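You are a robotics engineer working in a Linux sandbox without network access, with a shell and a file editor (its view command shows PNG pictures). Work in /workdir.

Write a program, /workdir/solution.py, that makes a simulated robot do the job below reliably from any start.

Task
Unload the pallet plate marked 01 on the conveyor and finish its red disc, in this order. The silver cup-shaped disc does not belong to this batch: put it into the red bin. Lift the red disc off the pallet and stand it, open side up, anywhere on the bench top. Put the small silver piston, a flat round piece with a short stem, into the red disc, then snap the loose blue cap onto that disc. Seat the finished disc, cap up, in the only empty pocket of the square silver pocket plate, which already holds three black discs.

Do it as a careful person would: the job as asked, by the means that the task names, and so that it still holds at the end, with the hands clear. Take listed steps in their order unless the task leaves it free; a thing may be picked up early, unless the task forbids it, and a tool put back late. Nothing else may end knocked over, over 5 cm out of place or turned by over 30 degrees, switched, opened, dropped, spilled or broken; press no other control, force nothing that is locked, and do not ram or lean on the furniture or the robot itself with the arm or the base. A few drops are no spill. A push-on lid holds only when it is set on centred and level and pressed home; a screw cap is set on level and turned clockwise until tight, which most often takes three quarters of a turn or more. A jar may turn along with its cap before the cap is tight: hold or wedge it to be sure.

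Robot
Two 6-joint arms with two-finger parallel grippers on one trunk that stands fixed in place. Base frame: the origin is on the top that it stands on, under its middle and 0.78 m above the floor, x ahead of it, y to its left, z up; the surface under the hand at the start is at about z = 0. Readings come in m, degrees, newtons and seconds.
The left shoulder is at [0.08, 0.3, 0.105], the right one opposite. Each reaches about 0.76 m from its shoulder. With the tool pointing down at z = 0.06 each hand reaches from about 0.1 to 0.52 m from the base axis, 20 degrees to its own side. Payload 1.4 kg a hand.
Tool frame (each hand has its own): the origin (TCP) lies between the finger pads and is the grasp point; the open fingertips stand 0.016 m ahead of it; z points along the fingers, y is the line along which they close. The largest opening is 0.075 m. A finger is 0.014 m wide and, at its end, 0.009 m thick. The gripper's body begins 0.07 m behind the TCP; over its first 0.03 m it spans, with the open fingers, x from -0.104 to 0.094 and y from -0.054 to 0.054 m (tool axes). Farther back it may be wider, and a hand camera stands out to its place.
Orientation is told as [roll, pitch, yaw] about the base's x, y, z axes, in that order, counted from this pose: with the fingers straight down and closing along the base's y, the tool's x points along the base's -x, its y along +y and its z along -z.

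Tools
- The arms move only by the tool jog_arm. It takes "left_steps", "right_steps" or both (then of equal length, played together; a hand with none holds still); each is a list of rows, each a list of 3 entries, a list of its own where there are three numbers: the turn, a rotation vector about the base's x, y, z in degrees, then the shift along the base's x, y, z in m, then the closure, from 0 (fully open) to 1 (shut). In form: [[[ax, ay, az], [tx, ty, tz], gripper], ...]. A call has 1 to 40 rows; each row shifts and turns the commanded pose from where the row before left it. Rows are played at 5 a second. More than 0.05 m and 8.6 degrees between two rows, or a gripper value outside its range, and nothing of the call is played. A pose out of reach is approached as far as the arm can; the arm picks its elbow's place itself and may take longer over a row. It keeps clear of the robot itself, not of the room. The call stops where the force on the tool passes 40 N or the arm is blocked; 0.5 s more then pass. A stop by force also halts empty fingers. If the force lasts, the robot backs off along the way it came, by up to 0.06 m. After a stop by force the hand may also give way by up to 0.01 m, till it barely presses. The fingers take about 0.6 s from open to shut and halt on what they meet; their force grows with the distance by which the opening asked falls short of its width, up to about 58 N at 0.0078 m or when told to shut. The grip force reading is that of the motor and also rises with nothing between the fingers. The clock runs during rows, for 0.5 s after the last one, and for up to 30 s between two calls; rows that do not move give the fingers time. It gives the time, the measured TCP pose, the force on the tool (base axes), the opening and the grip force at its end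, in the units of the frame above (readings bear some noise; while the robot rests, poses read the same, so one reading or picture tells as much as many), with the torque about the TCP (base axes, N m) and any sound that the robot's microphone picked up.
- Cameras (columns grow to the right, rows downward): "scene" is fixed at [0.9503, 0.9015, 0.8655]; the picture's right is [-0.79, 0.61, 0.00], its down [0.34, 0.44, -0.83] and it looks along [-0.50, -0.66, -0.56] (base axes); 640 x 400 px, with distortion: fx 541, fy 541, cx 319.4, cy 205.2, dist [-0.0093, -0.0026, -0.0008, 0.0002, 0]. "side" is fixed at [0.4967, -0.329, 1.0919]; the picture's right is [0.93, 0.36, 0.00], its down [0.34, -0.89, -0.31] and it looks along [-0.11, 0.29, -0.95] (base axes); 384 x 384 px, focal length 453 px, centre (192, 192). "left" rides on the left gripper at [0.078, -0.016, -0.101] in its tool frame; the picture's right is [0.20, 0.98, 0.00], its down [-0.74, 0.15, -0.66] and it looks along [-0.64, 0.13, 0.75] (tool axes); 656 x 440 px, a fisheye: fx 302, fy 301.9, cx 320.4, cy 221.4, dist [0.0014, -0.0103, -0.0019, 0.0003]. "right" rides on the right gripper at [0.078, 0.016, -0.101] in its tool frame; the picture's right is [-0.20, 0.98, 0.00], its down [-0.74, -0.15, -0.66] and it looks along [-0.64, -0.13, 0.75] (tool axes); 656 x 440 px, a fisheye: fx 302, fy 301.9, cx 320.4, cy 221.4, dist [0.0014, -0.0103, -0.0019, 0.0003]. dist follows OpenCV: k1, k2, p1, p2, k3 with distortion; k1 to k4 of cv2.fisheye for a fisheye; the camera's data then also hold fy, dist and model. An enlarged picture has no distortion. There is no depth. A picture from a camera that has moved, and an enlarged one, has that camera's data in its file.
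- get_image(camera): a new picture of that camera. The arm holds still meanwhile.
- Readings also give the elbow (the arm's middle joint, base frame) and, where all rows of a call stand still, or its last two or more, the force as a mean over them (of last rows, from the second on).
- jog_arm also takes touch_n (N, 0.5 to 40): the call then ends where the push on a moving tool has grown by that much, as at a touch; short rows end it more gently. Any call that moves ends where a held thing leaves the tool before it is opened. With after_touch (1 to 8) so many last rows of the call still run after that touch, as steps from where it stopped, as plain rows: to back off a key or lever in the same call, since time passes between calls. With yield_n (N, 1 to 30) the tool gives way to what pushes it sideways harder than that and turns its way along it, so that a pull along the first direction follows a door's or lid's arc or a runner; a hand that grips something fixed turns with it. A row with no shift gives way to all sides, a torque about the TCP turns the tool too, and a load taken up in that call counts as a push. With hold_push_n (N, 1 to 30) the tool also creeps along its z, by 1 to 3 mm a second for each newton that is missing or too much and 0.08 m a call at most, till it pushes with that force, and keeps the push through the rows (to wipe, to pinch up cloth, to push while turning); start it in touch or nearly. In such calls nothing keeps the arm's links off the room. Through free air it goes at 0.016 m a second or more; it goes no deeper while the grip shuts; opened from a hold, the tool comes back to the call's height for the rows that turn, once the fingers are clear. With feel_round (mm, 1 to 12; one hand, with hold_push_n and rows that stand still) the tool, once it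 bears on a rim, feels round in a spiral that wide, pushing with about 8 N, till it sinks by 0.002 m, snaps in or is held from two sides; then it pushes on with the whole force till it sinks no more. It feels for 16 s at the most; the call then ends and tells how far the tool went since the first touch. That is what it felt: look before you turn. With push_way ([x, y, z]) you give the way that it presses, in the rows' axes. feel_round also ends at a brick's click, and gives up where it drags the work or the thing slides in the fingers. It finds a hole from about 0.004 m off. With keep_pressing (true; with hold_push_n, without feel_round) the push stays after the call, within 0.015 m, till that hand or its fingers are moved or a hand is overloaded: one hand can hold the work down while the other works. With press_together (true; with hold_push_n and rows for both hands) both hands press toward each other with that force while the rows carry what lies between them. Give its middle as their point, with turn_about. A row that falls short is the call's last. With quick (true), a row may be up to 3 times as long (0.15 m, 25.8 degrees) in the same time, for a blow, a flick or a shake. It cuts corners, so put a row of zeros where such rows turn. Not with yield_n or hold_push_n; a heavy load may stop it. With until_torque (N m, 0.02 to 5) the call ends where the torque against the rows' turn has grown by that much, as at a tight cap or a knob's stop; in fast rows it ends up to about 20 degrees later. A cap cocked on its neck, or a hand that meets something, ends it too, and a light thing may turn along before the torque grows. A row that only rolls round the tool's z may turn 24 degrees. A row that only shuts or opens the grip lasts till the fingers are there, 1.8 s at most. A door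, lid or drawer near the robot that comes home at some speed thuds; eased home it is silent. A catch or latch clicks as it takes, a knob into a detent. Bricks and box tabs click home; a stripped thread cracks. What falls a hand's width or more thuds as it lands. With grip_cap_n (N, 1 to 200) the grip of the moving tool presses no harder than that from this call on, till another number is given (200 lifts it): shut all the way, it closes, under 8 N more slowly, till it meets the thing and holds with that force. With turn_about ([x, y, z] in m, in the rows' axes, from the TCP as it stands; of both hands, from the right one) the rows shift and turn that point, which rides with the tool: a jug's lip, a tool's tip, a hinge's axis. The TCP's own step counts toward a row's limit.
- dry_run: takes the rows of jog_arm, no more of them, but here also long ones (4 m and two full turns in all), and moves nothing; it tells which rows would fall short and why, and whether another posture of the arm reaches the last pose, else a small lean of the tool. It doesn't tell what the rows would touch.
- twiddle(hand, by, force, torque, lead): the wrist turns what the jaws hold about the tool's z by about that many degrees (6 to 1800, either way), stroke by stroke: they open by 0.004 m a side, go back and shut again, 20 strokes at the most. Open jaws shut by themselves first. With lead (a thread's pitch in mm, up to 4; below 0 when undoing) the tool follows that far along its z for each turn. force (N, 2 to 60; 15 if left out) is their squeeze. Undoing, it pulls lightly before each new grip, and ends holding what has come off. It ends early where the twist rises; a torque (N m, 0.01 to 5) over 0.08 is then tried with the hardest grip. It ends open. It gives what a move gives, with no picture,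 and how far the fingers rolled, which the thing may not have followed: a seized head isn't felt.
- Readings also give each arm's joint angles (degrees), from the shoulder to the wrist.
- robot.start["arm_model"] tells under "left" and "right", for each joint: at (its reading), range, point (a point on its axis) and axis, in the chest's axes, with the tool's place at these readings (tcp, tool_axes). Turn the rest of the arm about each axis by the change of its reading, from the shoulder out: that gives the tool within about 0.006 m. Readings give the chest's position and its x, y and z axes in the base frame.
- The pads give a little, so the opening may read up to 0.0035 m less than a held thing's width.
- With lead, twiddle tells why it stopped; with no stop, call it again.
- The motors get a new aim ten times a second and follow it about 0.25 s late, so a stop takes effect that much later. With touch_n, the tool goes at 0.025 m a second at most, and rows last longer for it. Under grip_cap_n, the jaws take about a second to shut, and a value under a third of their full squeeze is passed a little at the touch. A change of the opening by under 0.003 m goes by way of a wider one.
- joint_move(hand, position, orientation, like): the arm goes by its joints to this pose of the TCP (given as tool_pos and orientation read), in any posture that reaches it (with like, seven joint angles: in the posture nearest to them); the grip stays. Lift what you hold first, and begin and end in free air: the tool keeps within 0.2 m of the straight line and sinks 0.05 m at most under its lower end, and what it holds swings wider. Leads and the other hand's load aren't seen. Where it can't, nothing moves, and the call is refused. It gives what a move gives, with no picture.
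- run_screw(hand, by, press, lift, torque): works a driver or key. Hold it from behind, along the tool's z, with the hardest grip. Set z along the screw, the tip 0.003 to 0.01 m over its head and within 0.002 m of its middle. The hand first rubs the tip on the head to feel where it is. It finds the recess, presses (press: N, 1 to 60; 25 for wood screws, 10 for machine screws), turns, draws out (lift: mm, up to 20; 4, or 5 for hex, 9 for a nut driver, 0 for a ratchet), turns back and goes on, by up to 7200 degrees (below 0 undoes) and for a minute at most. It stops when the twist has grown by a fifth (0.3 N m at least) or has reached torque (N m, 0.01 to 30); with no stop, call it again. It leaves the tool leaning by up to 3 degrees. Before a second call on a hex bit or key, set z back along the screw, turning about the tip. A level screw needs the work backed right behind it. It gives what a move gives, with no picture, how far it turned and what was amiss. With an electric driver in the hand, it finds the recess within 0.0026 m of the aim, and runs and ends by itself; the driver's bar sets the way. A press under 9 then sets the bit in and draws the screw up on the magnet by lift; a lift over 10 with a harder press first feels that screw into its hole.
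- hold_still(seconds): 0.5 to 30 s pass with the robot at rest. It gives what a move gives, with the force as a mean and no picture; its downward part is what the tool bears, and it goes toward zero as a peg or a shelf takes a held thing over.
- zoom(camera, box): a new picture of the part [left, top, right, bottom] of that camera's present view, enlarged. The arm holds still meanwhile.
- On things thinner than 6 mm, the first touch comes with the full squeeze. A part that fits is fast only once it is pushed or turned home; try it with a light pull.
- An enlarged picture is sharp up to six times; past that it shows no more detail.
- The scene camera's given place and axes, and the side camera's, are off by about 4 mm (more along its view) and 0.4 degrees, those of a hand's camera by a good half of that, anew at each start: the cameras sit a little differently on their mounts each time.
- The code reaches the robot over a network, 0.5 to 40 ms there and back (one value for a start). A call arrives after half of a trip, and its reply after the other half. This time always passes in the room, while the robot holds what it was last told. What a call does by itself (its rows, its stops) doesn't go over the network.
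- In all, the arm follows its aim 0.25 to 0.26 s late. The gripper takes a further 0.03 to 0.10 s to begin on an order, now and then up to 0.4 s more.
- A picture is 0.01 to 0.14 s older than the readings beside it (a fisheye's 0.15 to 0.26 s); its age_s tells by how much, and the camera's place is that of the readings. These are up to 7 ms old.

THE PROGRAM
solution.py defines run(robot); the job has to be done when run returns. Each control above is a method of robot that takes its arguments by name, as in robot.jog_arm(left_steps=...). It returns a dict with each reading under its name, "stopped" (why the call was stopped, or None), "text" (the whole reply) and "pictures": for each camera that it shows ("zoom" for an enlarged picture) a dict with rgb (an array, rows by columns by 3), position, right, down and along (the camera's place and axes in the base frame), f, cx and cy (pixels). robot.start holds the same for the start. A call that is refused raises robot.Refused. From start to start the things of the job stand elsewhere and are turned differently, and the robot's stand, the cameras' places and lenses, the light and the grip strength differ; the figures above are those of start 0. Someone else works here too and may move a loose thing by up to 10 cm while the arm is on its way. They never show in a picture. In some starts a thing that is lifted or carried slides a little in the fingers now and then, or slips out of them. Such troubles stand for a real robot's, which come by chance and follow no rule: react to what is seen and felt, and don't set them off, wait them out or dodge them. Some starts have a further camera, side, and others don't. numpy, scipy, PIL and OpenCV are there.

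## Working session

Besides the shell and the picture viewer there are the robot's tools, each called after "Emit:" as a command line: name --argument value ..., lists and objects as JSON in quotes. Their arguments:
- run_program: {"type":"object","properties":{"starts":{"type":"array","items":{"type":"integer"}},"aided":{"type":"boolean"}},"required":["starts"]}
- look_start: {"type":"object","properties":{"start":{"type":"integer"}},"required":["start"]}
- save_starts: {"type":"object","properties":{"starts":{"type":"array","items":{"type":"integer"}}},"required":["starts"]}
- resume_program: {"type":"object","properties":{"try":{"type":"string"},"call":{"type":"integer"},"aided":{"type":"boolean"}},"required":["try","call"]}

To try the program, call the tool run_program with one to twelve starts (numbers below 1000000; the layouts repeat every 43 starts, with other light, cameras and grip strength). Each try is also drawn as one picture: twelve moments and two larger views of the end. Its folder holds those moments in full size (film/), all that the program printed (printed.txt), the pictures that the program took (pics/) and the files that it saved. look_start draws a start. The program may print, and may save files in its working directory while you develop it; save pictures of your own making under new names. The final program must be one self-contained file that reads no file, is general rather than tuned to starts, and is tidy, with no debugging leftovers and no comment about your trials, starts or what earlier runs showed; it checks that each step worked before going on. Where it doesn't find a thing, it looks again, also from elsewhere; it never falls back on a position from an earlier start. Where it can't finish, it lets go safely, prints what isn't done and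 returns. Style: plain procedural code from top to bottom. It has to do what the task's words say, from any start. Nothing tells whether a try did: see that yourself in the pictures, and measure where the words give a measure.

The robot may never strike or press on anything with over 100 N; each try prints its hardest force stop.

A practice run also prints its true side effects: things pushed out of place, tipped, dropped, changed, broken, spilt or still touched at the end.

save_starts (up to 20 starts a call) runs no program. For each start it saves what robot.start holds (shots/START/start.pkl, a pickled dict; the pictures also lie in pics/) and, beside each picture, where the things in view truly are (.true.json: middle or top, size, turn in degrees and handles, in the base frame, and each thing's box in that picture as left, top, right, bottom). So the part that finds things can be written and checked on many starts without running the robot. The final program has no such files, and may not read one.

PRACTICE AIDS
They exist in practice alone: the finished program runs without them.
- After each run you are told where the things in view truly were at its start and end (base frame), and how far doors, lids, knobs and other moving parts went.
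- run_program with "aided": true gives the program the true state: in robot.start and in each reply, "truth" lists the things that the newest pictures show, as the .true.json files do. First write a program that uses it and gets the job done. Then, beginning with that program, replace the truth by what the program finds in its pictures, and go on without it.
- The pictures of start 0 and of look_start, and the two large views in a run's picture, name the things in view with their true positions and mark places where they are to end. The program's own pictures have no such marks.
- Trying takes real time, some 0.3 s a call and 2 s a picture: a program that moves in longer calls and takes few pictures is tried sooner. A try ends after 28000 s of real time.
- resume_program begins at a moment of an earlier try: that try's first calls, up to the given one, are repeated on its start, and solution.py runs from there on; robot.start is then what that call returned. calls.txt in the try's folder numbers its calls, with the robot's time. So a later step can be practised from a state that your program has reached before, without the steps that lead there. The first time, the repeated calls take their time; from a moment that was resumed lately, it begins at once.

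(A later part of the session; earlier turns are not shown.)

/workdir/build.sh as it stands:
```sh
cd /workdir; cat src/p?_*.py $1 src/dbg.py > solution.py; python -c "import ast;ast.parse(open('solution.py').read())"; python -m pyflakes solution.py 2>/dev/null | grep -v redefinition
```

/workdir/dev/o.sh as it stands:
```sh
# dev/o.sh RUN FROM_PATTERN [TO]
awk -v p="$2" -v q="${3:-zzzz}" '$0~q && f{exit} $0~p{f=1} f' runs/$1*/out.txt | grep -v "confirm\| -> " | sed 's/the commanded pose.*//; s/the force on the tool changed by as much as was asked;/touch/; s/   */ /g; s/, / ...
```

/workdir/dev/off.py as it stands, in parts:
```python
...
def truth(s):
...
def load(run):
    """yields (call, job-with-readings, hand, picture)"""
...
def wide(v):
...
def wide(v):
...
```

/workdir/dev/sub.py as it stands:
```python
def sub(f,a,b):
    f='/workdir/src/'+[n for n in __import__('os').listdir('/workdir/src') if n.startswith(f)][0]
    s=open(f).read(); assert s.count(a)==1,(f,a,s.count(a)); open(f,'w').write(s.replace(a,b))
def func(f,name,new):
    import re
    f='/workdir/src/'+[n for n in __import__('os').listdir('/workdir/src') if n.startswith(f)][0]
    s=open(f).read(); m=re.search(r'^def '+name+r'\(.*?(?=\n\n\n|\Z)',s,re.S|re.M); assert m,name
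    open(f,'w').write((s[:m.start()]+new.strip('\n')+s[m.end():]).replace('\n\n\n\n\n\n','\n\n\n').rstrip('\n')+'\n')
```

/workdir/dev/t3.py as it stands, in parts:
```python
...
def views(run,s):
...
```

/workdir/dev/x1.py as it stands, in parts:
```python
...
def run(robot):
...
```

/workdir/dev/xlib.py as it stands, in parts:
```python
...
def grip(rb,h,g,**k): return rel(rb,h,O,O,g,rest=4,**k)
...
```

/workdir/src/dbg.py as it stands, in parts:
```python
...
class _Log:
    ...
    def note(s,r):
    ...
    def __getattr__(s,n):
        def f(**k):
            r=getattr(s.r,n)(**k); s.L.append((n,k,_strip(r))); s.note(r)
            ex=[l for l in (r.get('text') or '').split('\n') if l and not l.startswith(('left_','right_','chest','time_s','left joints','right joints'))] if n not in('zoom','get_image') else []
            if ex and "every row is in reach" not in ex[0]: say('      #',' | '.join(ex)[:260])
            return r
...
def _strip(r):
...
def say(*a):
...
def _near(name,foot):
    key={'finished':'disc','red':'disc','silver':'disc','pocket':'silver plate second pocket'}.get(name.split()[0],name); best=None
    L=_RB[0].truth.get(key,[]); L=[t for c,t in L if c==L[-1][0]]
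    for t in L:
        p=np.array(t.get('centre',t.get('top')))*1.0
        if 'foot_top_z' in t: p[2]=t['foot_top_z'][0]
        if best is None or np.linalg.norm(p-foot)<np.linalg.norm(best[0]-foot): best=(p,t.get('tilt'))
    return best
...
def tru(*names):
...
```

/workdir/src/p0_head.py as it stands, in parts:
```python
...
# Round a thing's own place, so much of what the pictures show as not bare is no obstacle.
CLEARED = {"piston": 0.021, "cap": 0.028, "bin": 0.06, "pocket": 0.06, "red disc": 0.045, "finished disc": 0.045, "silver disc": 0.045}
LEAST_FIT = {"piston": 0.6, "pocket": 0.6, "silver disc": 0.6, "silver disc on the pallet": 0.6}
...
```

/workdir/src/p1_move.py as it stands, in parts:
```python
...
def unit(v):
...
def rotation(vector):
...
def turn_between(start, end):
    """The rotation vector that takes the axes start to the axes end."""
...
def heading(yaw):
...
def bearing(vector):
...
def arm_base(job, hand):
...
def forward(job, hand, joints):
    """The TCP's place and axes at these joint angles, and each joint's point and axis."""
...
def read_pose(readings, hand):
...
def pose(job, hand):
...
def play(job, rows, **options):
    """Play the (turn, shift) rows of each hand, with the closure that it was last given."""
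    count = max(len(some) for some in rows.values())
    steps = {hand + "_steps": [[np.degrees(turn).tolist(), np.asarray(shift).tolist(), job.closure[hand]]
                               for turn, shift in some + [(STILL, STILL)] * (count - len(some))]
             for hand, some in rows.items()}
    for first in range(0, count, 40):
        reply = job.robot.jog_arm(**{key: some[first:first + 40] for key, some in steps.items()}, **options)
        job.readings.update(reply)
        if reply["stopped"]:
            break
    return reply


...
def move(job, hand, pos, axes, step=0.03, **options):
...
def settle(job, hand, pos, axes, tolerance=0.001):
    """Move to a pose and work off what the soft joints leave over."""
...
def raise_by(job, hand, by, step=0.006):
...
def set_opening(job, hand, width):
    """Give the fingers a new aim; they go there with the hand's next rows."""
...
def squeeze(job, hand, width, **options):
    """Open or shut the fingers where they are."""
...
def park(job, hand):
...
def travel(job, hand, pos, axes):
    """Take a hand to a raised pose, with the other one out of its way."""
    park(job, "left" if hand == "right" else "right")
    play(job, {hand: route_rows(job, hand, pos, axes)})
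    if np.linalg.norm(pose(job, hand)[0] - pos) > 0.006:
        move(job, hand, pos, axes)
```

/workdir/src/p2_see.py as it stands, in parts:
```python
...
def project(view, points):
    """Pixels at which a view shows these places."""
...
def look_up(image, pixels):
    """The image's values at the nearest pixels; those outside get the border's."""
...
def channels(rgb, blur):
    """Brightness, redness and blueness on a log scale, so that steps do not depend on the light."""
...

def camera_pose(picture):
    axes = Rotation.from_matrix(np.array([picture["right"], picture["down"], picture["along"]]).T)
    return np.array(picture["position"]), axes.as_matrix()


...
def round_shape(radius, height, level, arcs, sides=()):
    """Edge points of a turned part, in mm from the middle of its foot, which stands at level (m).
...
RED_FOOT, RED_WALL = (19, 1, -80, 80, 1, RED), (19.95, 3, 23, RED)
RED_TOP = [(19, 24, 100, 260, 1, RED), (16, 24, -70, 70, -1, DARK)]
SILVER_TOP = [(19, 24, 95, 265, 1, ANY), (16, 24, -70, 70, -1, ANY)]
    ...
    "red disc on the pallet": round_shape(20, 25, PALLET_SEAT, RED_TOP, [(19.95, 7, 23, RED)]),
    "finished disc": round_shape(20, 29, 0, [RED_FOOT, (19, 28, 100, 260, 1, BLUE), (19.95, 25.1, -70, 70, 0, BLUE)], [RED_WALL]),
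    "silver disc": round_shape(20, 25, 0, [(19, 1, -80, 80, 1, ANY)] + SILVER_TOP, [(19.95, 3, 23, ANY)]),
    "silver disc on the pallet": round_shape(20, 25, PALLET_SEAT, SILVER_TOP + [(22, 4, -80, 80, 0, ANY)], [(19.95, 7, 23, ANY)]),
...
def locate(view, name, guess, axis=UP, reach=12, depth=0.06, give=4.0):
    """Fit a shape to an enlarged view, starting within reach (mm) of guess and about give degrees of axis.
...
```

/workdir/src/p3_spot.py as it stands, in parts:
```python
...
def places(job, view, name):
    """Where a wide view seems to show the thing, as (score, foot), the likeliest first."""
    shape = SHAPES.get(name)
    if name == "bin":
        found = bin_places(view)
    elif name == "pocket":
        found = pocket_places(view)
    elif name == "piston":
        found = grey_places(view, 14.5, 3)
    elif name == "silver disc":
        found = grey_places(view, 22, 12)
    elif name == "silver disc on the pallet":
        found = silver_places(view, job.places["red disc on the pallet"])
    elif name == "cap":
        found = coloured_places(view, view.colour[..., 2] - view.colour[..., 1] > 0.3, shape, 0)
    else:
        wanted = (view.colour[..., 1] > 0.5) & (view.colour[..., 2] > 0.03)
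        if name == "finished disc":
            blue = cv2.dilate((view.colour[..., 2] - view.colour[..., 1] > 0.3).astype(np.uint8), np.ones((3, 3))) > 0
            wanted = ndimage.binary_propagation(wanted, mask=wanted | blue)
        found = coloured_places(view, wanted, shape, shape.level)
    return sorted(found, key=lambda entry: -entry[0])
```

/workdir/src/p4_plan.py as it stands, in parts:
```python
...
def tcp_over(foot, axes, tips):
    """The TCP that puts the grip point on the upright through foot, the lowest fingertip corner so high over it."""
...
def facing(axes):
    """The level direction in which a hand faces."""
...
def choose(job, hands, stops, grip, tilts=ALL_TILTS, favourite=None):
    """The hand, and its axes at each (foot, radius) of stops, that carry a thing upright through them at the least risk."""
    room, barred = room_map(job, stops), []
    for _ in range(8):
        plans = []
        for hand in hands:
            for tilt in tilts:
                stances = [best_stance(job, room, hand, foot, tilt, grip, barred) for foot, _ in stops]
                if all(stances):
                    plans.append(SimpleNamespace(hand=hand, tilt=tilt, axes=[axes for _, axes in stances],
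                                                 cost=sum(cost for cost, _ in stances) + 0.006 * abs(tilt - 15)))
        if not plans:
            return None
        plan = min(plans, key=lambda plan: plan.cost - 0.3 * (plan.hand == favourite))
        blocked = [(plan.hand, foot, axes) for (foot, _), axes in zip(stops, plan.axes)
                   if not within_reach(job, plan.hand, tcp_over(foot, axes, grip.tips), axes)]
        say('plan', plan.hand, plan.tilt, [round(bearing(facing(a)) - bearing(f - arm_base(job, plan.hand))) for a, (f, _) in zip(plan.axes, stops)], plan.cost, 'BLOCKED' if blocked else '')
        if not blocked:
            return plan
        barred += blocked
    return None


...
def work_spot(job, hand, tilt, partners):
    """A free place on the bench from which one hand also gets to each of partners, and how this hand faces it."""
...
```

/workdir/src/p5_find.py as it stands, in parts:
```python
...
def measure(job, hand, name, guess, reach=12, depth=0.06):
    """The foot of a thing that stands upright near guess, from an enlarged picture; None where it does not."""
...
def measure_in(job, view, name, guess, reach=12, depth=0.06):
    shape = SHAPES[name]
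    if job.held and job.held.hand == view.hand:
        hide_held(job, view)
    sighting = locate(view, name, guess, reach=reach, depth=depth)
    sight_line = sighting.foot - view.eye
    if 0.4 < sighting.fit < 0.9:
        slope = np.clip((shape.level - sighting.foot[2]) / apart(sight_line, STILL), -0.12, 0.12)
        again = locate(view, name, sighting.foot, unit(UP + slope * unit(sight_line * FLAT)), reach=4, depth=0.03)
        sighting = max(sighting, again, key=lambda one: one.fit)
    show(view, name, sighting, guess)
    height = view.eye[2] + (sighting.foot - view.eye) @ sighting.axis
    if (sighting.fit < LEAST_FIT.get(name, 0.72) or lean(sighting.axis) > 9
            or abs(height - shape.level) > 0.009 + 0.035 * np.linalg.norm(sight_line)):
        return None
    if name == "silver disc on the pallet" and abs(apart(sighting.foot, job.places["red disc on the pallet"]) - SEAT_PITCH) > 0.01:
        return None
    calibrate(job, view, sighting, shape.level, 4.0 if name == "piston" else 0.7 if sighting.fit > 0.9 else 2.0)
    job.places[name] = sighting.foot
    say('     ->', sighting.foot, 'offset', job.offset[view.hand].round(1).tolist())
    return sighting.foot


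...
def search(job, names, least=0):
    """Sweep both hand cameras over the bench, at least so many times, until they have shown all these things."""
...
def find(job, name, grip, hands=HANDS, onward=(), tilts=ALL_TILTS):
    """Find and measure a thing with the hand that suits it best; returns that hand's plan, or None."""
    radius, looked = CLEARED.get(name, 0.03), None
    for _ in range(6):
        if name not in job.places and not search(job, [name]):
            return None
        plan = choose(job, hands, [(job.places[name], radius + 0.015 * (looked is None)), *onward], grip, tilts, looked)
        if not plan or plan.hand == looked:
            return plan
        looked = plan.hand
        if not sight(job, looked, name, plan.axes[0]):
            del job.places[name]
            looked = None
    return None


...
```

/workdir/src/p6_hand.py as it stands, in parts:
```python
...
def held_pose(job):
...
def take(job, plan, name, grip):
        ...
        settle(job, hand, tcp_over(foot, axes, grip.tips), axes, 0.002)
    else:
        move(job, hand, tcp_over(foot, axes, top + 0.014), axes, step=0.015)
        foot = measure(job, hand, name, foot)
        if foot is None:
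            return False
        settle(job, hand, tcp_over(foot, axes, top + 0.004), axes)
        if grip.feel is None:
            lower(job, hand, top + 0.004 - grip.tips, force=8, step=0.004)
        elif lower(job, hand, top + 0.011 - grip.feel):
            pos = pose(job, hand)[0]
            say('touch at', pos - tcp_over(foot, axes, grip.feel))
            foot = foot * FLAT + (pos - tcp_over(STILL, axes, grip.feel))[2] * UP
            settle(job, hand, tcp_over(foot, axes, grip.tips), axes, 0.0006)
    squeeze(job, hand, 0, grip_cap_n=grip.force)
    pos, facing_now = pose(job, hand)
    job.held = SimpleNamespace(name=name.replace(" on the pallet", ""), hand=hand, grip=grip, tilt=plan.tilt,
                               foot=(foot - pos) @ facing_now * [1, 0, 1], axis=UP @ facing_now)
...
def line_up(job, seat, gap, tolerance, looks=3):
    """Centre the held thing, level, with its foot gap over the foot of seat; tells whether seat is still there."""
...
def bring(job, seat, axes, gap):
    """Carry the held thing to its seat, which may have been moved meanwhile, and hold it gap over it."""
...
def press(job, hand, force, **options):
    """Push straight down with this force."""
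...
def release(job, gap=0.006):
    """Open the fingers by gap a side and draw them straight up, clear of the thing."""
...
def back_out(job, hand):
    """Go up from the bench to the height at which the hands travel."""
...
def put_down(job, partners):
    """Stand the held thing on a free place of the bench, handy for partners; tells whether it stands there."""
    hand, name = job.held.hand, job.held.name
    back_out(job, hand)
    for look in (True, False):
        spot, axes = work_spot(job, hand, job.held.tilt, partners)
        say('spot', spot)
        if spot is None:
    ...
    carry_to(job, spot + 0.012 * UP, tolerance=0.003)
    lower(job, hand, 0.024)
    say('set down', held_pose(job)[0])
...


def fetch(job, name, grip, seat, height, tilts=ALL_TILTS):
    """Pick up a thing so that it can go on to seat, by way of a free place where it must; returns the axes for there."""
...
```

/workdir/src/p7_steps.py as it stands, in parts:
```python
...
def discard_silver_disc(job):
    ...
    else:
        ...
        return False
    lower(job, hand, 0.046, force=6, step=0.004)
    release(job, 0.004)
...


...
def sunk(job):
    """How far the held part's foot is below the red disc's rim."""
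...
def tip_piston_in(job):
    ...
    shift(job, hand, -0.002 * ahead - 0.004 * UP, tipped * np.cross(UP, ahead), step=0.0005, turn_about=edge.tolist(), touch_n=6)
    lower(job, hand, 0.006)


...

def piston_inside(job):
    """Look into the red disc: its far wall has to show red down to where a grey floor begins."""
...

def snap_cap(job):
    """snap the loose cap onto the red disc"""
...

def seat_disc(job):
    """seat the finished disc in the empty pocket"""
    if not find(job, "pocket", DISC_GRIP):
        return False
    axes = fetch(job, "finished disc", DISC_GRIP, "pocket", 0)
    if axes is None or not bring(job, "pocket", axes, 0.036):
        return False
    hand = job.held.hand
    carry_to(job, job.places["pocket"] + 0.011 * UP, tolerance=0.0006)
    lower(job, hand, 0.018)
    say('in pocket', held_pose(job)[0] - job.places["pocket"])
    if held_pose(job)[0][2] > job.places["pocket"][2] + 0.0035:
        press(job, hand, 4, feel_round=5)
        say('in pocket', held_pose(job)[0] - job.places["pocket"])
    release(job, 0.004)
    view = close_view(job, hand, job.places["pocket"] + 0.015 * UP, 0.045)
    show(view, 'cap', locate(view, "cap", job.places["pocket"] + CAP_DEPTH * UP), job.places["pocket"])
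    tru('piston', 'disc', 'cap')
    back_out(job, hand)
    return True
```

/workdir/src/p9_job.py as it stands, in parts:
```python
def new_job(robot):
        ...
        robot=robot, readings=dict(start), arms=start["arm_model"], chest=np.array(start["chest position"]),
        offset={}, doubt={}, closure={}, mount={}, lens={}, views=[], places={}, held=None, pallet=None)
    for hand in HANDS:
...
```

View /workdir/tmp/a.png

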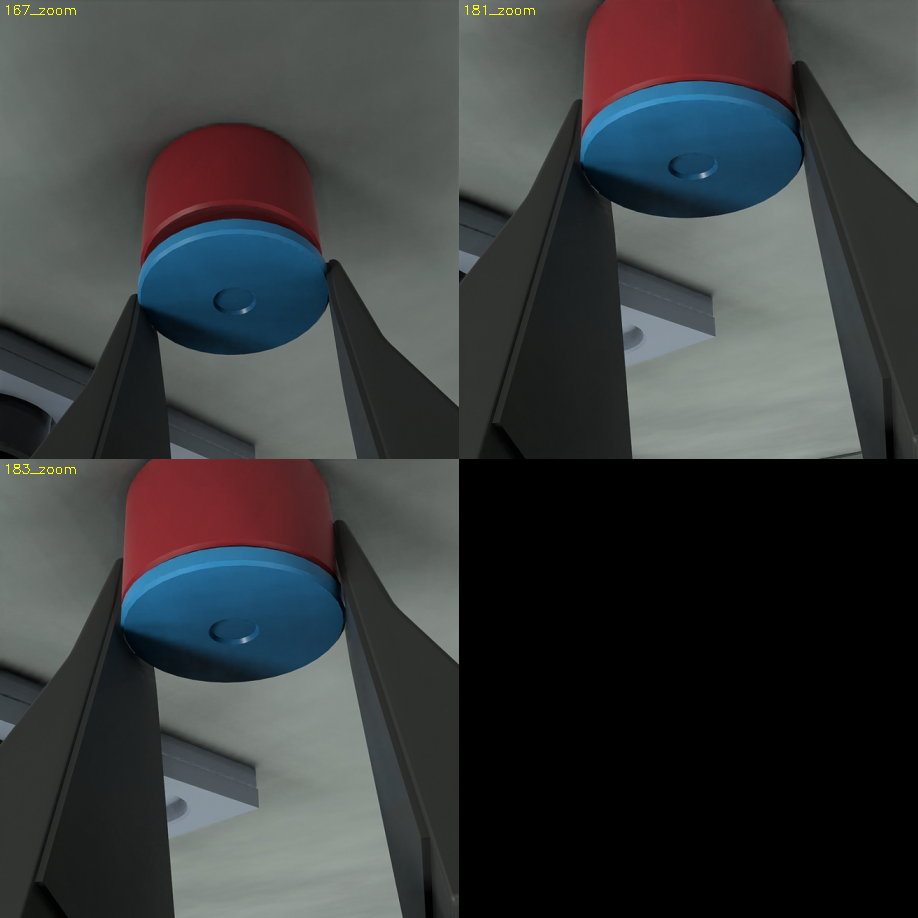

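```bash
cd /workdir; cat > /tmp/t.py <<'E'
exec(open('/workdir/dev/off.py').read())
import cProfile,pstats
job,V,L,EX=load('runs/018_start9')
print(np.round(job.arms['left']['point'],4).tolist(),np.round(job.arms['left']['axis'],2).tolist(),job.arms['left']['tcp'],job.arms['left']['range'])
job.views=[wide(v) for v in V if v.fisheye is not None][:8]
job.robot=SimpleNamespace(dry_run=lambda **k:{'text':''})
T=truth(9)
def f():
    t=time.time(); choose(job,HANDS,[(T['piston'],.03),(np.array([.33,.28,.02]),.06)],PISTON_GRIP,SMALL_TILTS); print(time.time()-t)
    t=time.time(); choose(job,HANDS,[(T['red'],.03)],DISC_GRIP); print(time.time()-t)
    t=time.time(); work_spot(job,'left',40,[]); print(time.time()-t)
    t=time.time(); v=[v for v in V if v.call==103][0]; locate(v,'red disc',np.array([.335,.28,0])); print(time.time()-t)
    t=time.time(); wide(job.views[0]); print(time.time()-t)
cProfile.run('f()','/tmp/p'); pstats.Stats('/tmp/p').sort_stats('cumtime').print_stats(22)
E
python /tmp/t.py | cut -c1-700 | grep -v "^$"
```

```text
[[0.06, 0.3, -0.0409], [0.08, 0.2999, 0.0], [0.08, 0.2999, 0.0], [0.1907, 0.2994, 0.2397], [0.4415, 0.2984, 0.2673], [0.4811, 0.2982, 0.1934], [0.4417, 0.2982, 0.158]] [[0.0, 0.0, -1.0], [0.0, 1.0, 0.0], [0.0, 0.0, 0.0], [0.0, 1.0, 0.0], [0.0, 1.0, 0.0], [1.0, -0.0, 0.0], [-0.0, 0.0, 1.0]] [0.398, 0.2975, 0.0269] [[-148.0, 173.0], [-88.0, 118.0], [0.0, 0.0], [2.0, 175.0], [-88.0, 88.0], [2.0, 178.0], [-118.0, 118.0]]
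6.036867380142212
10.023154258728027
1.498054027557373
6.309852838516235
0.21244192123413086
Mon Dec 21 09:30:08 2026    /tmp/p
         3858406 function calls (3858341 primitive calls) in 24.081 seconds
   Ordered by: cumulative time
   List reduced from 338 to 22 due to restriction <22>
   ncalls  tottime  percall  cumtime  percall filename:lineno(function)
        1    0.000    0.000   24.081   24.081 {built-in method builtins.exec}
        1    0.000    0.000   24.080   24.080 <string>:1(<module>)
        1    0.000    0.000   24.080   24.080 /tmp/t.py:8(f)
       58    0.020    0.000   16.718    0.288 /workdir/src/p4_plan.py:77(best_stance)
        2    0.001    0.001   16.060    8.030 /workdir/src/p4_plan.py:97(choose)
      296    1.120    0.004   15.676    0.053 /workdir/src/p1_move.py:68(inverse)
      293    0.001    0.000   15.659    0.053 {built-in method builtins.all}
      554    0.003    0.000   15.659    0.028 /workdir/src/p4_plan.py:86(<genexpr>)
        1    0.004    0.004    6.310    6.310 /workdir/src/p2_see.py:220(locate)
        1    0.161    0.161    6.023    6.023 /workdir/src/p2_see.py:203(rough_foot)
     9456    2.329    0.000    5.881    0.001 /workdir/src/p1_move.py:54(forward)
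     9478    1.561    0.000    5.050    0.001 /workdir/src/p1_move.py:13(turn_between)
        1    0.367    0.367    4.041    4.041 /workdir/src/p2_see.py:190(scan)
    58319    0.905    0.000    2.287    0.000 /workdir/src/p1_move.py:5(unit)
        4    0.144    0.036    1.879    0.470 /workdir/src/p2_see.py:33(channels)
      946    1.595    0.002    1.852    0.002 /workdir/src/p2_see.py:27(look_up)
        2    0.038    0.019    1.808    0.904 /workdir/src/p2_see.py:39(slopes_of)
      111    0.597    0.005    1.653    0.015 /workdir/src/p2_see.py:169(outline)
   114894    1.524    0.000    1.524    0.000 {method 'reduce' of 'numpy.ufunc' objects}
        1    0.003    0.003    1.498    1.498 /workdir/src/p4_plan.py:126(work_spot)
```

```bash
cd /workdir; cp -r src /tmp/src_old; python - <<'E'
exec(open('/workdir/dev/sub.py').read())
func('p1','inverse','''
def inverse(job, hand, pos, axes):
    """The joint angles that give this pose, near enough, and the degrees they keep from their limits."""
    arm, base = job.arms[hand], arm_base(job, hand)
    points, hinge, finger = np.array(arm["point"]), np.array(arm["axis"][6]), axes[:, 2]
    points[5] = points[6] + hinge * ((points[5] - points[6]) @ hinge)
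    wrist = pos + axes @ arm["tool_axes"] @ (points[5] - arm["tcp"]) - job.chest - base
    out, side = heading(bearing(wrist)), heading(bearing(wrist) + 90)
    # In the arm's plane, as complex numbers whose angle grows downward.
    shoulder, upper, fore, last = np.diff([base, *points[[1, 3, 4, 5]]], axis=0) @ (heading(-arm["at"][0]) - 1j * UP)
    dip = np.angle(finger @ (out - 1j * UP))
    target = wrist @ (out - 1j * UP) - shoulder - abs(last) * np.exp(1j * dip)
    bend = np.arccos(np.clip((abs(target) ** 2 - abs(upper) ** 2 - abs(fore) ** 2) / (2 * abs(upper * fore)), -1, 1))
    lift = np.angle(target / (abs(upper) + abs(fore) * np.exp(1j * bend)))
    pitches = np.degrees([lift, bend, dip - lift - bend] - np.angle([upper, fore / upper, last / fore]))
    knuckle = unit(np.cross(finger, side))
    joints = np.array([-bearing(wrist), 0, 0, 0, 0, 90 + np.degrees(np.arcsin(finger @ side)),
                       bearing(np.array([np.cross(knuckle, finger), -knuckle]) @ axes[:, 1])])
    joints[[1, 3, 4]] = np.array(arm["at"])[[1, 3, 4]] + pitches
    low, high = np.array(arm["range"]).T + job.offset[hand]
    return joints, min(np.minimum(joints - low, high - joints)[TURNING_JOINTS].min(), np.degrees(bend) - 8)
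''')
func('p1','corrected','''
def corrected(job, hand, joints, pos, axes, sign=1):
    """Where a frame that rides on the hand truly is, given where it is read; with sign -1, the other way round."""
    old_pos, old_axes = forward(job, hand, joints)[:2]
    new_pos, new_axes = forward(job, hand, joints + sign * job.offset[hand])[:2]
    turn = new_axes @ old_axes.T
    return new_pos + turn @ (pos - old_pos), turn @ axes
''')
func('p1','as_read','''
def as_read(job, hand, pos, axes):
    """What the readings will be when the hand truly is at this pose."""
    return corrected(job, hand, inverse(job, hand, pos, axes)[0], pos, axes, sign=-1)
''')
E
cat > /tmp/t2.py <<'E'
exec(open('/workdir/dev/off.py').read())
job,V,L,EX=load('runs/018_start9'); w=0;w2=0
job.offset['left'][:]=[1,1,0,-2,3,2,-2];job.offset['right'][:]=[1,1,0,-2,3,2,-2]
for n,k,r in L:
    if n=='jog_arm':
        for h in HANDS:
            job.readings.update(r); j=np.array(r[h+'_joint angles']); jj,m=inverse(job,h,*read_pose(r,h)); w=np.maximum(w,np.abs(j-jj))
            p,a=as_read(job,h,*pose(job,h)); w2=np.maximum(w2,np.r_[np.abs(p-read_pose(r,h)[0])*1e3,np.degrees(np.linalg.norm(turn_between(a,read_pose(r,h)[1])))])
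print(w.round(2),w2.round(2))
E
python /tmp/t2.py; sed -i "s/^cProfile.run.*/f();f()/" /tmp/t.py; python /tmp/t.py | tail -10
```

```text
[79.67  0.17  0.    0.25  0.22  0.76  0.65] [16.56  7.56 14.41  3.99]
1.501250982284546
0.6241183280944824
0.4756133556365967
0.788804292678833
0.12797284126281738
0.6577417850494385
0.6640727519989014
0.5654377937316895
1.1072466373443604
0.12523150444030762
```

```bash
cd /workdir; python - <<'E'
exec(open('/workdir/dev/off.py').read())
job,V,L,EX=load('runs/018_start9'); print(np.round(job.arms['right']['axis'],2).tolist(),job.arms['right']['range'],job.arms['right']['at'])
E
```

```text
[[0.0, 0.0, 1.0], [-0.0, 1.0, 0.0], [0.0, 0.0, 0.0], [-0.0, 1.0, 0.0], [-0.0, 1.0, 0.0], [-1.0, -0.0, -0.0], [0.0, 0.0, -1.0]] [[-148.0, 173.0], [-88.0, 118.0], [0.0, 0.0], [2.0, 175.0], [-88.0, 88.0], [2.0, 178.0], [-118.0, 118.0]] [0.25, 24.88, 0.0, 72.74, 82.1, 89.72, 0.46]
```

```bash
cd /workdir; python - <<'E'
exec(open('/workdir/dev/sub.py').read())
sub('p1','''    joints = np.array([-bearing(wrist), 0, 0, 0, 0, 90 + np.degrees(np.arcsin(finger @ side)),
                       bearing(np.array([np.cross(knuckle, finger), -knuckle]) @ axes[:, 1])])
    joints[[1, 3, 4]] = np.array(arm["at"])[[1, 3, 4]] + pitches
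''','''    joints = np.array(arm["at"]) * [0, 1, 0, 1, 1, 0, 0] + [0, 0, 0, 0, 0, 90, 0]
    joints[[1, 3, 4]] += pitches
    joints[[0, 5, 6]] += OUTWARD[hand] * np.array([-bearing(wrist), np.degrees(np.arcsin(finger @ side)),
                                                   bearing(np.array([np.cross(knuckle, finger), -knuckle]) @ axes[:, 1])])
''')
func('p1','lower','''
def lower(job, hand, by, force=4, step=0.001, clear=0.0):
    """Go straight down until the hand touches something, and tell whether it did.

    The joints' friction can feel like a touch, so a stop on the stretch that should be clear is tried again.
    """
    start, axes = pose(job, hand)
    for more in (0, 1):
        stopped = move(job, hand, start - by * UP, axes, step=step, touch_n=force + more)["stopped"]
        if not stopped or start[2] - pose(job, hand)[0][2] > clear:
            break
    return bool(stopped)
''')
sub('p1','''        job.readings.update(reply)
''','''        job.readings.update(reply)
        job.snapped |= "snap" in reply["text"]
''')
sub('p9','held=None, pallet=None)','held=None, pallet=None,\n        snapped=False)')
sub('p2','''    "silver disc": round''','''    "covered disc": round_shape(20, 29, 0, [RED_FOOT], [(19.95, 3, 20, RED)]),
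    "silver disc": round''')
sub('p3','if name == "finished disc":','if name in ("covered disc", "finished disc"):')
sub('p0','"finished disc": 0.045,','"covered disc": 0.045,\n           "finished disc": 0.045,')
sub('p5','> 0.009 + 0.035 * np.linalg.norm(sight_line)):','> min(0.009 + 0.035 * np.linalg.norm(sight_line), 0.015 if name == "cap" else 1)):')
sub('p5','''4.0 if name == "piston" else''','''4.0 if name in ("piston", "covered disc") else''')
sub('p6','lower(job, hand, top + 0.004 - grip.tips, force=8, step=0.004)','lower(job, hand, top + 0.004 - grip.tips, force=8, step=0.004, clear=0.012)')
sub('p6','lower(job, hand, top + 0.011 - grip.feel):','lower(job, hand, top + 0.011 - grip.feel, clear=top - grip.feel):')
sub('p6','lower(job, hand, 0.024)','lower(job, hand, 0.024, clear=0.009)')
sub('p7','lower(job, hand, 0.046, force=6, step=0.004)','lower(job, hand, 0.046, force=6, step=0.004, clear=0.035)')
sub('p7','''    lower(job, hand, 0.006)
''','''    if sunk(job) < 0.007:
        lower(job, hand, 0.009 - sunk(job), clear=0.002)
''')
sub('p2','''def camera_pose(''','''def redness(view, foot, radii, heights, angles):
    """How red a view shows places round an upright axis: radii and heights in mm, angles from the far side."""
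    beyond = bearing(foot - view.eye)
    points = [foot + MM * (r * heading(beyond + angle) + z * UP) for r in radii for z in heights for angle in angles]
    return np.median(look_up(channels(view.rgb, 1.5)[..., 1], project(view, np.array(points))))


def camera_pose(''')
func('p7','piston_inside','''
def inspect(job, name):
    """Find the red disc and take a close view of it; returns the plan of the hand that looked, and the view."""
    plan = find(job, name, DISC_GRIP, tilts=SMALL_TILTS, favourite=job.views[-1].hand)
    return plan, plan and job.close


def piston_inside(job):
    """Whether the red disc's far wall shows red down to where a grey floor begins."""
    if not find(job, "red disc", PISTON_GRIP, tilts=SMALL_TILTS):
        return False
    view, foot = job.close, job.places["red disc"]
    rim = redness(view, foot, [17.5], [25], range(0, 360, 20))
    wall = redness(view, foot, [15], range(14, 18), range(-30, 31, 10))
    floor = redness(view, foot, [9, 10, 11], [11], [-80, -70, -60, -50, 50, 60, 70, 80])
    say('inside', rim, wall, floor)
    tru('piston', 'disc')
    return floor < 0.45 * rim < wall
''')
func('p7','inspect','')
sub('p5','''    job.places[name] = sighting.foot
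''','''    job.places[name], job.close = sighting.foot, view
''')
sub('p9','snapped=False)','close=None, snapped=False)')
sub('p5','''*onward], grip, tilts, looked)''','''*onward], grip, tilts, looked or job.busy)''')
sub('p9','close=None, ','close=None, busy=None, ')
sub('p1','''    park(job, "left" if hand == "right" else "right")
''','''    job.busy = hand
    park(job, "left" if hand == "right" else "right")
''')
sub('p4','plan.cost - 0.3 * (plan.hand == favourite)','plan.cost - 0.15 * (plan.hand == favourite)')
func('p7','snap_cap','''
def set_cap_on(job):
    """Lay the loose cap on the red disc, centred and level, with a first light push."""
    if "red disc" not in job.places and not search(job, ["red disc"]):
        return False
    axes = fetch(job, "cap", CAP_GRIP, "red disc", CAP_DEPTH, SMALL_TILTS)
    if axes is None or not bring(job, "red disc", axes, 0.055) or not line_up(job, "red disc", 0.028, 0.0006):
        return False
    hand = job.held.hand
    job.snapped = False
    lower(job, hand, 0.012, clear=0.002)
    press(job, hand, 8)
    say('cap sunk', sunk(job) * 1e3, job.snapped)
    tru('piston', 'cap')
    release(job)
    job.places["covered disc"] = job.places.pop("red disc")
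    return True


def centre_cap(job, hand, axes):
    """Cap and disc are equally wide, so a light pinch of both from two sides brings the cap to the middle."""
    for twist in (-40, 40):
        turned = rotation(np.radians(twist) * UP) @ axes
        set_opening(job, hand, DISC_GRIP.opening)
        settle(job, hand, tcp_over(job.places["covered disc"], turned, 0.04), turned, 0.002)
        lower(job, hand, 0.025, force=8, step=0.004, clear=0.02)
        squeeze(job, hand, 0, grip_cap_n=10)
        squeeze(job, hand, DISC_GRIP.opening)
        raise_by(job, hand, 0.035)
        measure(job, hand, "covered disc", job.places["covered disc"])


def press_cap_home(job, hand, axes, force):
    """Push on the middle of the cap with shut fingers."""
    set_opening(job, hand, 0)
    settle(job, hand, tcp_over(job.places["covered disc"] + 0.004 * facing(axes), axes, 0.037), axes, 0.0015)
    lower(job, hand, 0.014, clear=0.004)
    press(job, hand, force)
    say('pressed', job.snapped)
    tru('piston', 'cap')
    raise_by(job, hand, 0.003, step=0.001)
    raise_by(job, hand, 0.03)


def snap_cap(job):
    """snap the loose cap onto the red disc"""
    if "red disc" in job.places:
        if not set_cap_on(job):
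            return False
        hand = job.busy
        axes = pose(job, hand)[1]
    else:
        plan = find(job, "covered disc", DISC_GRIP, tilts=SMALL_TILTS)
        if not plan:
            return False
        hand, axes = plan.hand, plan.axes[0]
    for force in (15, 20, 30):
        if job.snapped or measure(job, hand, "covered disc", job.places["covered disc"]) is None:
            break
        view, foot = job.close, job.places["covered disc"]
        if redness(view, foot, [17.5], [25], range(-90, 91, 20)) > 0.5 * redness(view, foot, [20], [8, 12], range(140, 221, 20)):
            job.places["red disc"] = job.places.pop("covered disc")
            return False
        if force > 15 or locate(view, "finished disc", foot, reach=3, depth=0.03).fit < 0.8:
            say('centre cap')
            centre_cap(job, hand, axes)
        press_cap_home(job, hand, axes, force)
    done = job.snapped and measure(job, hand, "finished disc", job.places["covered disc"]) is not None
    tru('piston', 'disc', 'cap')
    back_out(job, hand)
    return done
''')
func('p7','seat_disc','''
def seat_disc(job):
    """seat the finished disc in the empty pocket"""
    if not find(job, "pocket", DISC_GRIP):
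        return False
    axes = fetch(job, "finished disc", DISC_GRIP, "pocket", 0)
    if axes is None or not bring(job, "pocket", axes, 0.036):
        return False
    hand = job.held.hand
    for _ in range(4):
        if not line_up(job, "pocket", 0.013, 0.0008):
            return False
        lower(job, hand, 0.02, clear=0.01)
        say('in pocket', held_pose(job)[0] - job.places["pocket"])
        tru('piston')
        if held_pose(job)[0][2] < job.places["pocket"][2] + 0.003:
            release(job, 0.004)
            seated = measure(job, hand, "seated disc", job.places["pocket"], reach=6, depth=0.03) is not None
            tru('piston', 'disc', 'cap')
            back_out(job, hand)
            return seated
    return False
''')
sub('p2','''RED_TOP = [''','''CAP_TOP = [(19, 28, 100, 260, 1, BLUE), (19.95, 25.1, -70, 70, 0, BLUE)]
RED_TOP = [''')
sub('p2','''[RED_FOOT, (19, 28, 100, 260, 1, BLUE), (19.95, 25.1, -70, 70, 0, BLUE)], [RED_WALL]),''','''[RED_FOOT] + CAP_TOP, [RED_WALL]),
    "seated disc": round_shape(20, 29, POCKET_FLOOR, CAP_TOP, [(19.95, 10, 23, RED)]),''')
sub('dbg','''            r=getattr(s.r,n)(**k); s.L.append((n,k,_strip(r))); s.note(r)''','''            t0=_time.time(); r=getattr(s.r,n)(**k); s.L.append((n,k,dict(_strip(r),real=_time.time()-t0))); s.note(r)''')
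sub('dbg',"{'finished':'disc',","{'finished':'disc','covered':'disc','seated':'disc',")
E
sed -i 's/^\n\n\n\n//' src/p7_steps.py; sh build.sh; python /tmp/t2.py
```

```text
[0.15 0.17 0.   0.25 0.22 0.13 0.18] [0.05 0.05 0.05 0.01]
```

Emit:
run_program --starts '[28,3]' --aided true

```text
start 28: the program ran to its end; ended at 122 s after 84 calls; force stops 0; side effects: none; picture: runs/020_start28/film.png
truly, at the start (base frame, m): disc middle [0.564, -0.015, 0.161], turned 0.0 degrees; rejects bin middle [0.405, -0.27, 0.025], turned 131.0 degrees; disc middle [0.564, 0.111, 0.161], turned 0.0 degrees; work bench top [0.225, 0.4, 0.0], turned 0.0 degrees; piston middle [0.318, 0.094, 0.008], turned 139.0 degrees; silver plate second pocket top [0.347, 0.021, 0.008], turned 0.0 degrees; conveyor stop button middle [0.432, 0.399, 0.06], slid to -0.0 (shut 0.0, open 0.004); emergency stop middle [0.49, 0.399, 0.081], slid to 0.0 (shut 0.0, open 0.008); conveyor start button middle [0.432, 0.438, 0.06], slid to -0.0 (shut 0.0, open 0.004); belt speed dial middle [0.441, 0.485, 0.064], turned to 0.0 degrees (shut -45.0, open 45.0); parts scale middle [0.588, -0.35, 0.009], turned 0.0 degrees; cap middle [0.25, -0.172, 0.004], turned 0.0 degrees; destination switch middle [0.443, 0.553, 0.064], turned to -45.0 degrees (shut -45.0, open 45.0); disc middle [0.413, -0.045, 0.019], turned 0.0 degrees; disc middle [0.347, -0.045, 0.019], turned 0.0 degrees; main switch middle [0.496, 0.553, 0.064], turned to 90.0 degrees (shut 0.0, open 90.0)
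truly, at the end (base frame, m): disc middle [0.398, -0.26, 0.016], turned -56.0 degrees; rejects bin middle [0.405, -0.27, 0.025], turned 131.0 degrees; disc middle [0.367, 0.185, 0.02], turned 74.0 degrees; work bench top [0.225, 0.4, 0.0], turned 0.0 degrees; piston middle [0.318, 0.094, 0.008], turned 139.0 degrees; silver plate second pocket top [0.347, 0.021, 0.008], turned 0.0 degrees; disc tray middle [0.265, 0.55, 0.008], turned 0.0 degrees; conveyor start button middle [0.432, 0.438, 0.06], slid to -0.0 (shut 0.0, open 0.004); conveyor stop button middle [0.432, 0.399, 0.06], slid to -0.0 (shut 0.0, open 0.004); belt speed dial middle [0.441, 0.485, 0.064], turned to 0.0 degrees (shut -45.0, open 45.0); destination switch middle [0.443, 0.553, 0.064], turned to -45.0 degrees (shut -45.0, open 45.0); emergency stop middle [0.49, 0.399, 0.081], slid to 0.0 (shut 0.0, open 0.008); main switch middle [0.496, 0.553, 0.064], turned to 90.0 degrees (shut 0.0, open 90.0); cap middle [0.25, -0.172, 0.004], turned 0.0 degrees; pallet gate middle [0.471, 0.65, 0.135], slid to 0.0 (shut 0.0, open 0.024); parts scale middle [0.588, -0.35, 0.009], turned 0.0 degrees
truly, parts that move: conveyor stop button slides from 0 (shut) to 4 (open) mm: -0 at the start, -0 to -0 on the way, -0 at the end; emergency stop slides from 0 (shut) to 8 (open) mm: 0 at the start, 0 to 0 on the way, 0 at the end; conveyor start button slides from 0 (shut) to 4 (open) mm: -0 at the start, -0 to -0 on the way, -0 at the end; belt speed dial turns from -45 (shut) to 45 (open) degrees: 0 at the start, 0 to 0 on the way, 0 at the end; destination switch turns from -45 (shut) to 45 (open) degrees: -45 at the start, -45 to -45 on the way, -45 at the end; main switch turns from 0 (shut) to 90 (open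) degrees: 90 at the start, 90 to 90 on the way, 90 at the end; parts scale tare button slides from 0 (shut) to 2 (open) mm: -0 at the start, -0 to -0 on the way, -0 at the end; pallet gate slides from 0 (shut) to 24 (open) mm: 0 at the start, 0 to 0 on the way, 0 at the end
Not done: stand the red disc on the bench
Not done: put the piston into the red disc
Not done: snap the loose cap onto the red disc
Not done: seat the finished disc in the empty pocket

start 3: the program ran to its end; ended at 94 s after 70 calls; force stops 0; side effects: none; picture: runs/020_start3/film.png
truly, at the start (base frame, m): disc middle [0.564, -0.165, 0.161], turned 0.0 degrees; rejects bin middle [0.567, -0.34, 0.025], turned 0.0 degrees; disc middle [0.564, -0.039, 0.161], turned 0.0 degrees; work bench top [0.225, 0.25, 0.0], turned 0.0 degrees; piston middle [0.414, 0.201, 0.008], turned 81.0 degrees; silver plate second pocket top [0.544, -0.027, 0.008], turned 0.0 degrees; conveyor start button middle [0.432, 0.288, 0.06], slid to -0.0 (shut 0.0, open 0.004); belt speed dial middle [0.441, 0.335, 0.064], turned to 0.0 degrees (shut -45.0, open 45.0); conveyor stop button middle [0.432, 0.249, 0.06], slid to -0.0 (shut 0.0, open 0.004); emergency stop middle [0.49, 0.249, 0.081], slid to 0.0 (shut 0.0, open 0.008); destination switch middle [0.443, 0.403, 0.064], turned to -45.0 degrees (shut -45.0, open 45.0); cap middle [0.447, -0.22, 0.004], turned 0.0 degrees; main switch middle [0.496, 0.403, 0.064], turned to 90.0 degrees (shut 0.0, open 90.0); disc tray middle [0.265, 0.4, 0.008], turned 0.0 degrees; pallet gate middle [0.471, 0.5, 0.135], slid to 0.0 (shut 0.0, open 0.024); disc middle [0.544, -0.093, 0.019], turned 0.0 degrees
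truly, at the end (base frame, m): disc middle [0.283, -0.009, 0.013], turned 27.0 degrees; rejects bin middle [0.567, -0.34, 0.025], turned 0.0 degrees; disc middle [0.564, -0.039, 0.161], turned 0.0 degrees; work bench top [0.225, 0.25, 0.0], turned 0.0 degrees; piston middle [0.414, 0.201, 0.008], turned 81.0 degrees; silver plate second pocket top [0.544, -0.027, 0.008], turned 0.0 degrees; disc tray middle [0.265, 0.4, 0.008], turned 0.0 degrees; destination switch middle [0.443, 0.403, 0.064], turned to -45.0 degrees (shut -45.0, open 45.0); pallet gate middle [0.471, 0.5, 0.135], slid to 0.0 (shut 0.0, open 0.024); measure button middle [0.336, 0.61, 0.027], slid to -0.0 (shut 0.0, open 0.004); belt speed dial middle [0.441, 0.335, 0.064], turned to 0.0 degrees (shut -45.0, open 45.0); conveyor start button middle [0.432, 0.288, 0.06], slid to -0.0 (shut 0.0, open 0.004); main switch middle [0.496, 0.403, 0.064], turned to 90.0 degrees (shut 0.0, open 90.0); conveyor stop button middle [0.432, 0.249, 0.06], slid to -0.0 (shut 0.0, open 0.004); emergency stop middle [0.49, 0.249, 0.081], slid to 0.0 (shut 0.0, open 0.008); cap middle [0.447, -0.22, 0.004], turned 0.0 degrees
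truly, parts that move: conveyor start button slides from 0 (shut) to 4 (open) mm: -0 at the start, -0 to -0 on the way, -0 at the end; belt speed dial turns from -45 (shut) to 45 (open) degrees: 0 at the start, 0 to 0 on the way, 0 at the end; conveyor stop button slides from 0 (shut) to 4 (open) mm: -0 at the start, -0 to -0 on the way, -0 at the end; emergency stop slides from 0 (shut) to 8 (open) mm: 0 at the start, 0 to 0 on the way, 0 at the end; destination switch turns from -45 (shut) to 45 (open) degrees: -45 at the start, -45 to -45 on the way, -45 at the end; main switch turns from 0 (shut) to 90 (open) degrees: 90 at the start, 90 to 90 on the way, 90 at the end; pallet gate slides from 0 (shut) to 24 (open) mm: 0 at the start, 0 to 0 on the way, 0 at the end; measure button slides from 0 (shut) to 4 (open) mm: -0 at the start, -0 to -0 on the way, -0 at the end
Not done: put the silver disc into the red bin
Not done: stand the red disc on the bench
Not done: put the piston into the red disc
Not done: snap the loose cap onto the red disc
Not done: seat the finished disc in the empty pocket
```

```bash
cd /workdir; sh dev/o.sh 020_start28 stand_red | head -30; echo; sh dev/o.sh 020_start3 fit | head -70; python - <<'E'
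import pickle,collections
for run in('020_start28','020_start3'):
    L,EX=pickle.load(open(f'/workdir/runs/{run}/log.pkl','rb')); c=collections.defaultdict(list)
    for n,k,r in L[1:]: c[n].append(r['real'])
    print({n:(len(v),round(sum(v))) for n,v in c.items()})
E
```

```text
43 ===== stand_red_disc
44 plan left 35 [0] 0.226 
48 fit l red disc on the pallet 0.943 [570.9,115.6,148.0] ax [0.4,-0.0] d [0.7,0.4,-0.4] err [6,5,-1] 0
49 plan left 40 [0] 0.259 
51 fit l red disc on the pallet 0.989 [571.0,114.6,149.7] ax [0.1,-0.1] d [-1.0,-0.8,0.8] err [6,4,1] 0
53 gripped red disc on the pallet 0.038 [12.7,0.0,24.9]
55 spot [220.0,-60.0,0.0]
56 # heard: thud | stopped in row 11 (left hand): the held thing left the tool; 
57 LOST red disc 0.0
57 ===== stand_red_disc
60 fit l red disc 0.53 [377.3,191.0,9.4] ax [0.1,-10.6] d [-5.0,2.6,6.2] err [10,6,12] 90
64 fit l red disc 0.515 [367.9,190.5,10.8] ax [16.2,1.1] d [-12.6,4.1,13.9] err [1,6,14] 90
66 fit r red disc 0.371 [422.8,333.1,-74.6] ax [-3.4,-0.8] d [31.1,68.2,-46.0] err [56,148,-72] 90
69 fit l red disc 0.371 [372.8,183.8,1.0] ax [8.2,12.7] d [-10.5,3.9,10.9] err [6,-1,4] 90
73 fit l red disc 0.53 [373.9,191.0,9.6] ax [7.4,-5.3] d [-9.8,2.6,10.3] err [7,6,13] 90
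77 fit l red disc 0.523 [384.8,189.7,6.5] ax [-10.0,-10.2] d [-5.7,1.9,7.1] err [18,5,9] 90
82 fit r red disc 0.318 [374.1,226.1,-17.9] ax [-5.9,-0.8] d [0.2,1.9,0.3] err [7,41,-15] 90
84 real 336.84 cpu 24.492

3 fit l pocket 0.742 [551.1,-33.9,-10.0] ax [5.4,-2.2] d [41.0,-26.2,-18.0] err [7,-7,-18] None
4 fit l pocket 0.216 [477.7,375.7,44.3] ax [0.4,2.0] d [-57.6,-24.9,36.3] err [-66,403,36] None
5 fit l cap 1.0 [608.7,-30.5,15.0] ax [1.9,-0.7] d [-39.1,18.1,23.6] err [162,190,15] 0
6 fit l piston 0.852 [415.5,202.5,-4.1] ax [2.0,-1.9] d [2.1,2.2,-4.1] err [1,1,-4] 0
8 fit r pocket 0.33 [495.4,-151.6,45.9] ax [-0.1,2.7] d [-43.4,-28.4,37.9] err [-49,-125,38] None
9 fit r pocket 0.309 [575.1,-447.7,-25.6] ax [5.1,1.5] d [45.3,-6.7,-33.6] err [31,-421,-34] None
10 fit r cap 0.987 [462.5,-232.6,9.1] ax [-1.8,0.4] d [3.3,1.1,-3.1] err [15,-13,9] 0
13 fit l red disc on the pallet 0.864 [563.8,-47.0,147.8] ax [0.3,0.8] d [-9.1,8.8,2.5] err [0,-8,-1] 0
14 fit l pocket 0.959 [546.1,-37.2,3.7] ax [1.0,-0.0] d [7.8,-2.5,-4.3] err [2,-10,-4] None
15 ===== discard_silver_disc
16 plan right 45 [0] 0.293 
20 fit r red disc on the pallet 0.977 [564.7,-33.0,152.5] ax [0.0,-1.8] d [5.2,3.9,-3.3] err [1,6,4] 0
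21 plan right 45 [0] 0.294 
22 fit r silver disc on the pallet 0.836 [560.2,-160.5,149.4] ax [0.4,-0.6] d [0.9,-0.3,0.0] err [-4,4,0] 0
23 plan right 35 [0] 0.224 
26 fit r red disc on the pallet 0.977 [564.0,-36.4,150.2] ax [-0.1,-0.4] d [4.0,4.0,-2.5] err [0,3,1] 0
27 fit r silver disc on the pallet 0.873 [560.6,-164.2,149.7] ax [0.2,-0.1] d [-0.7,1.0,0.6] err [-3,1,1] 0
28 plan right 35 [0] 0.224 
30 fit r silver disc on the pallet 0.701 [562.1,-166.1,144.4] ax [-0.8,-0.4] d [1.5,-2.0,-4.8] err [-2,-1,-5] 0
33 gripped silver disc on the pallet 0.038 [10.8,-0.0,25.7]
36 plan right 25 [0] 0.333 
37 # stopped in row 20 (right hand): the held thing left the tool; 
40 plan right 25 [0] 1.026 
40 LOST silver disc 0.0
40 ===== discard_silver_disc
43 fit l silver disc 0.209 [361.9,-347.3,-29.6] ax [0.3,-4.1] d [21.4,-60.6,-29.6] err [13,-25,-30] 0
45 fit r silver disc 0.791 [346.3,-326.5,-3.5] ax [-0.9,-0.5] d [3.5,6.1,-3.5] err [-3,-5,-4] 0
46 plan right 15 [0] 0.058 
50 fit r silver disc 0.873 [346.2,-323.5,-0.5] ax [-0.3,-0.6] d [-6.1,1.9,-0.5] err [-3,-2,0] 0
51 plan right 15 [0] 0.057 
54 fit r silver disc 0.784 [345.4,-323.5,0.3] ax [0.1,-0.5] d [-0.8,0.6,0.5] err [-4,-1,0] 0
57 gripped silver disc 0.039 [4.3,0.0,27.1]
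59 spot [276.0,-4.0,0.0]
61 spot [276.0,-4.0,0.0]
63 fit r held silver disc 0.99 [276.3,-3.3,78.4] ax [-0.0,-0.2] d [-0.6,0.3,0.6] err [-6,5,3] 1
65 # stopped in row 14 (right hand): touch 
65 set down [276.2,-4.2,2.6]
68 fit r silver disc 0.858 [277.2,-2.8,2.4] ax [0.3,-1.0] d [1.2,1.2,2.4] err [-6,6,2] 0
70 real 272.509 cpu 24.001
{'jog_arm': (37, 180), 'get_image': (21, 59), 'zoom': (18, 45), 'dry_run': (8, 12)}
{'jog_arm': (31, 143), 'get_image': (11, 30), 'zoom': (20, 50), 'dry_run': (8, 13)}
```

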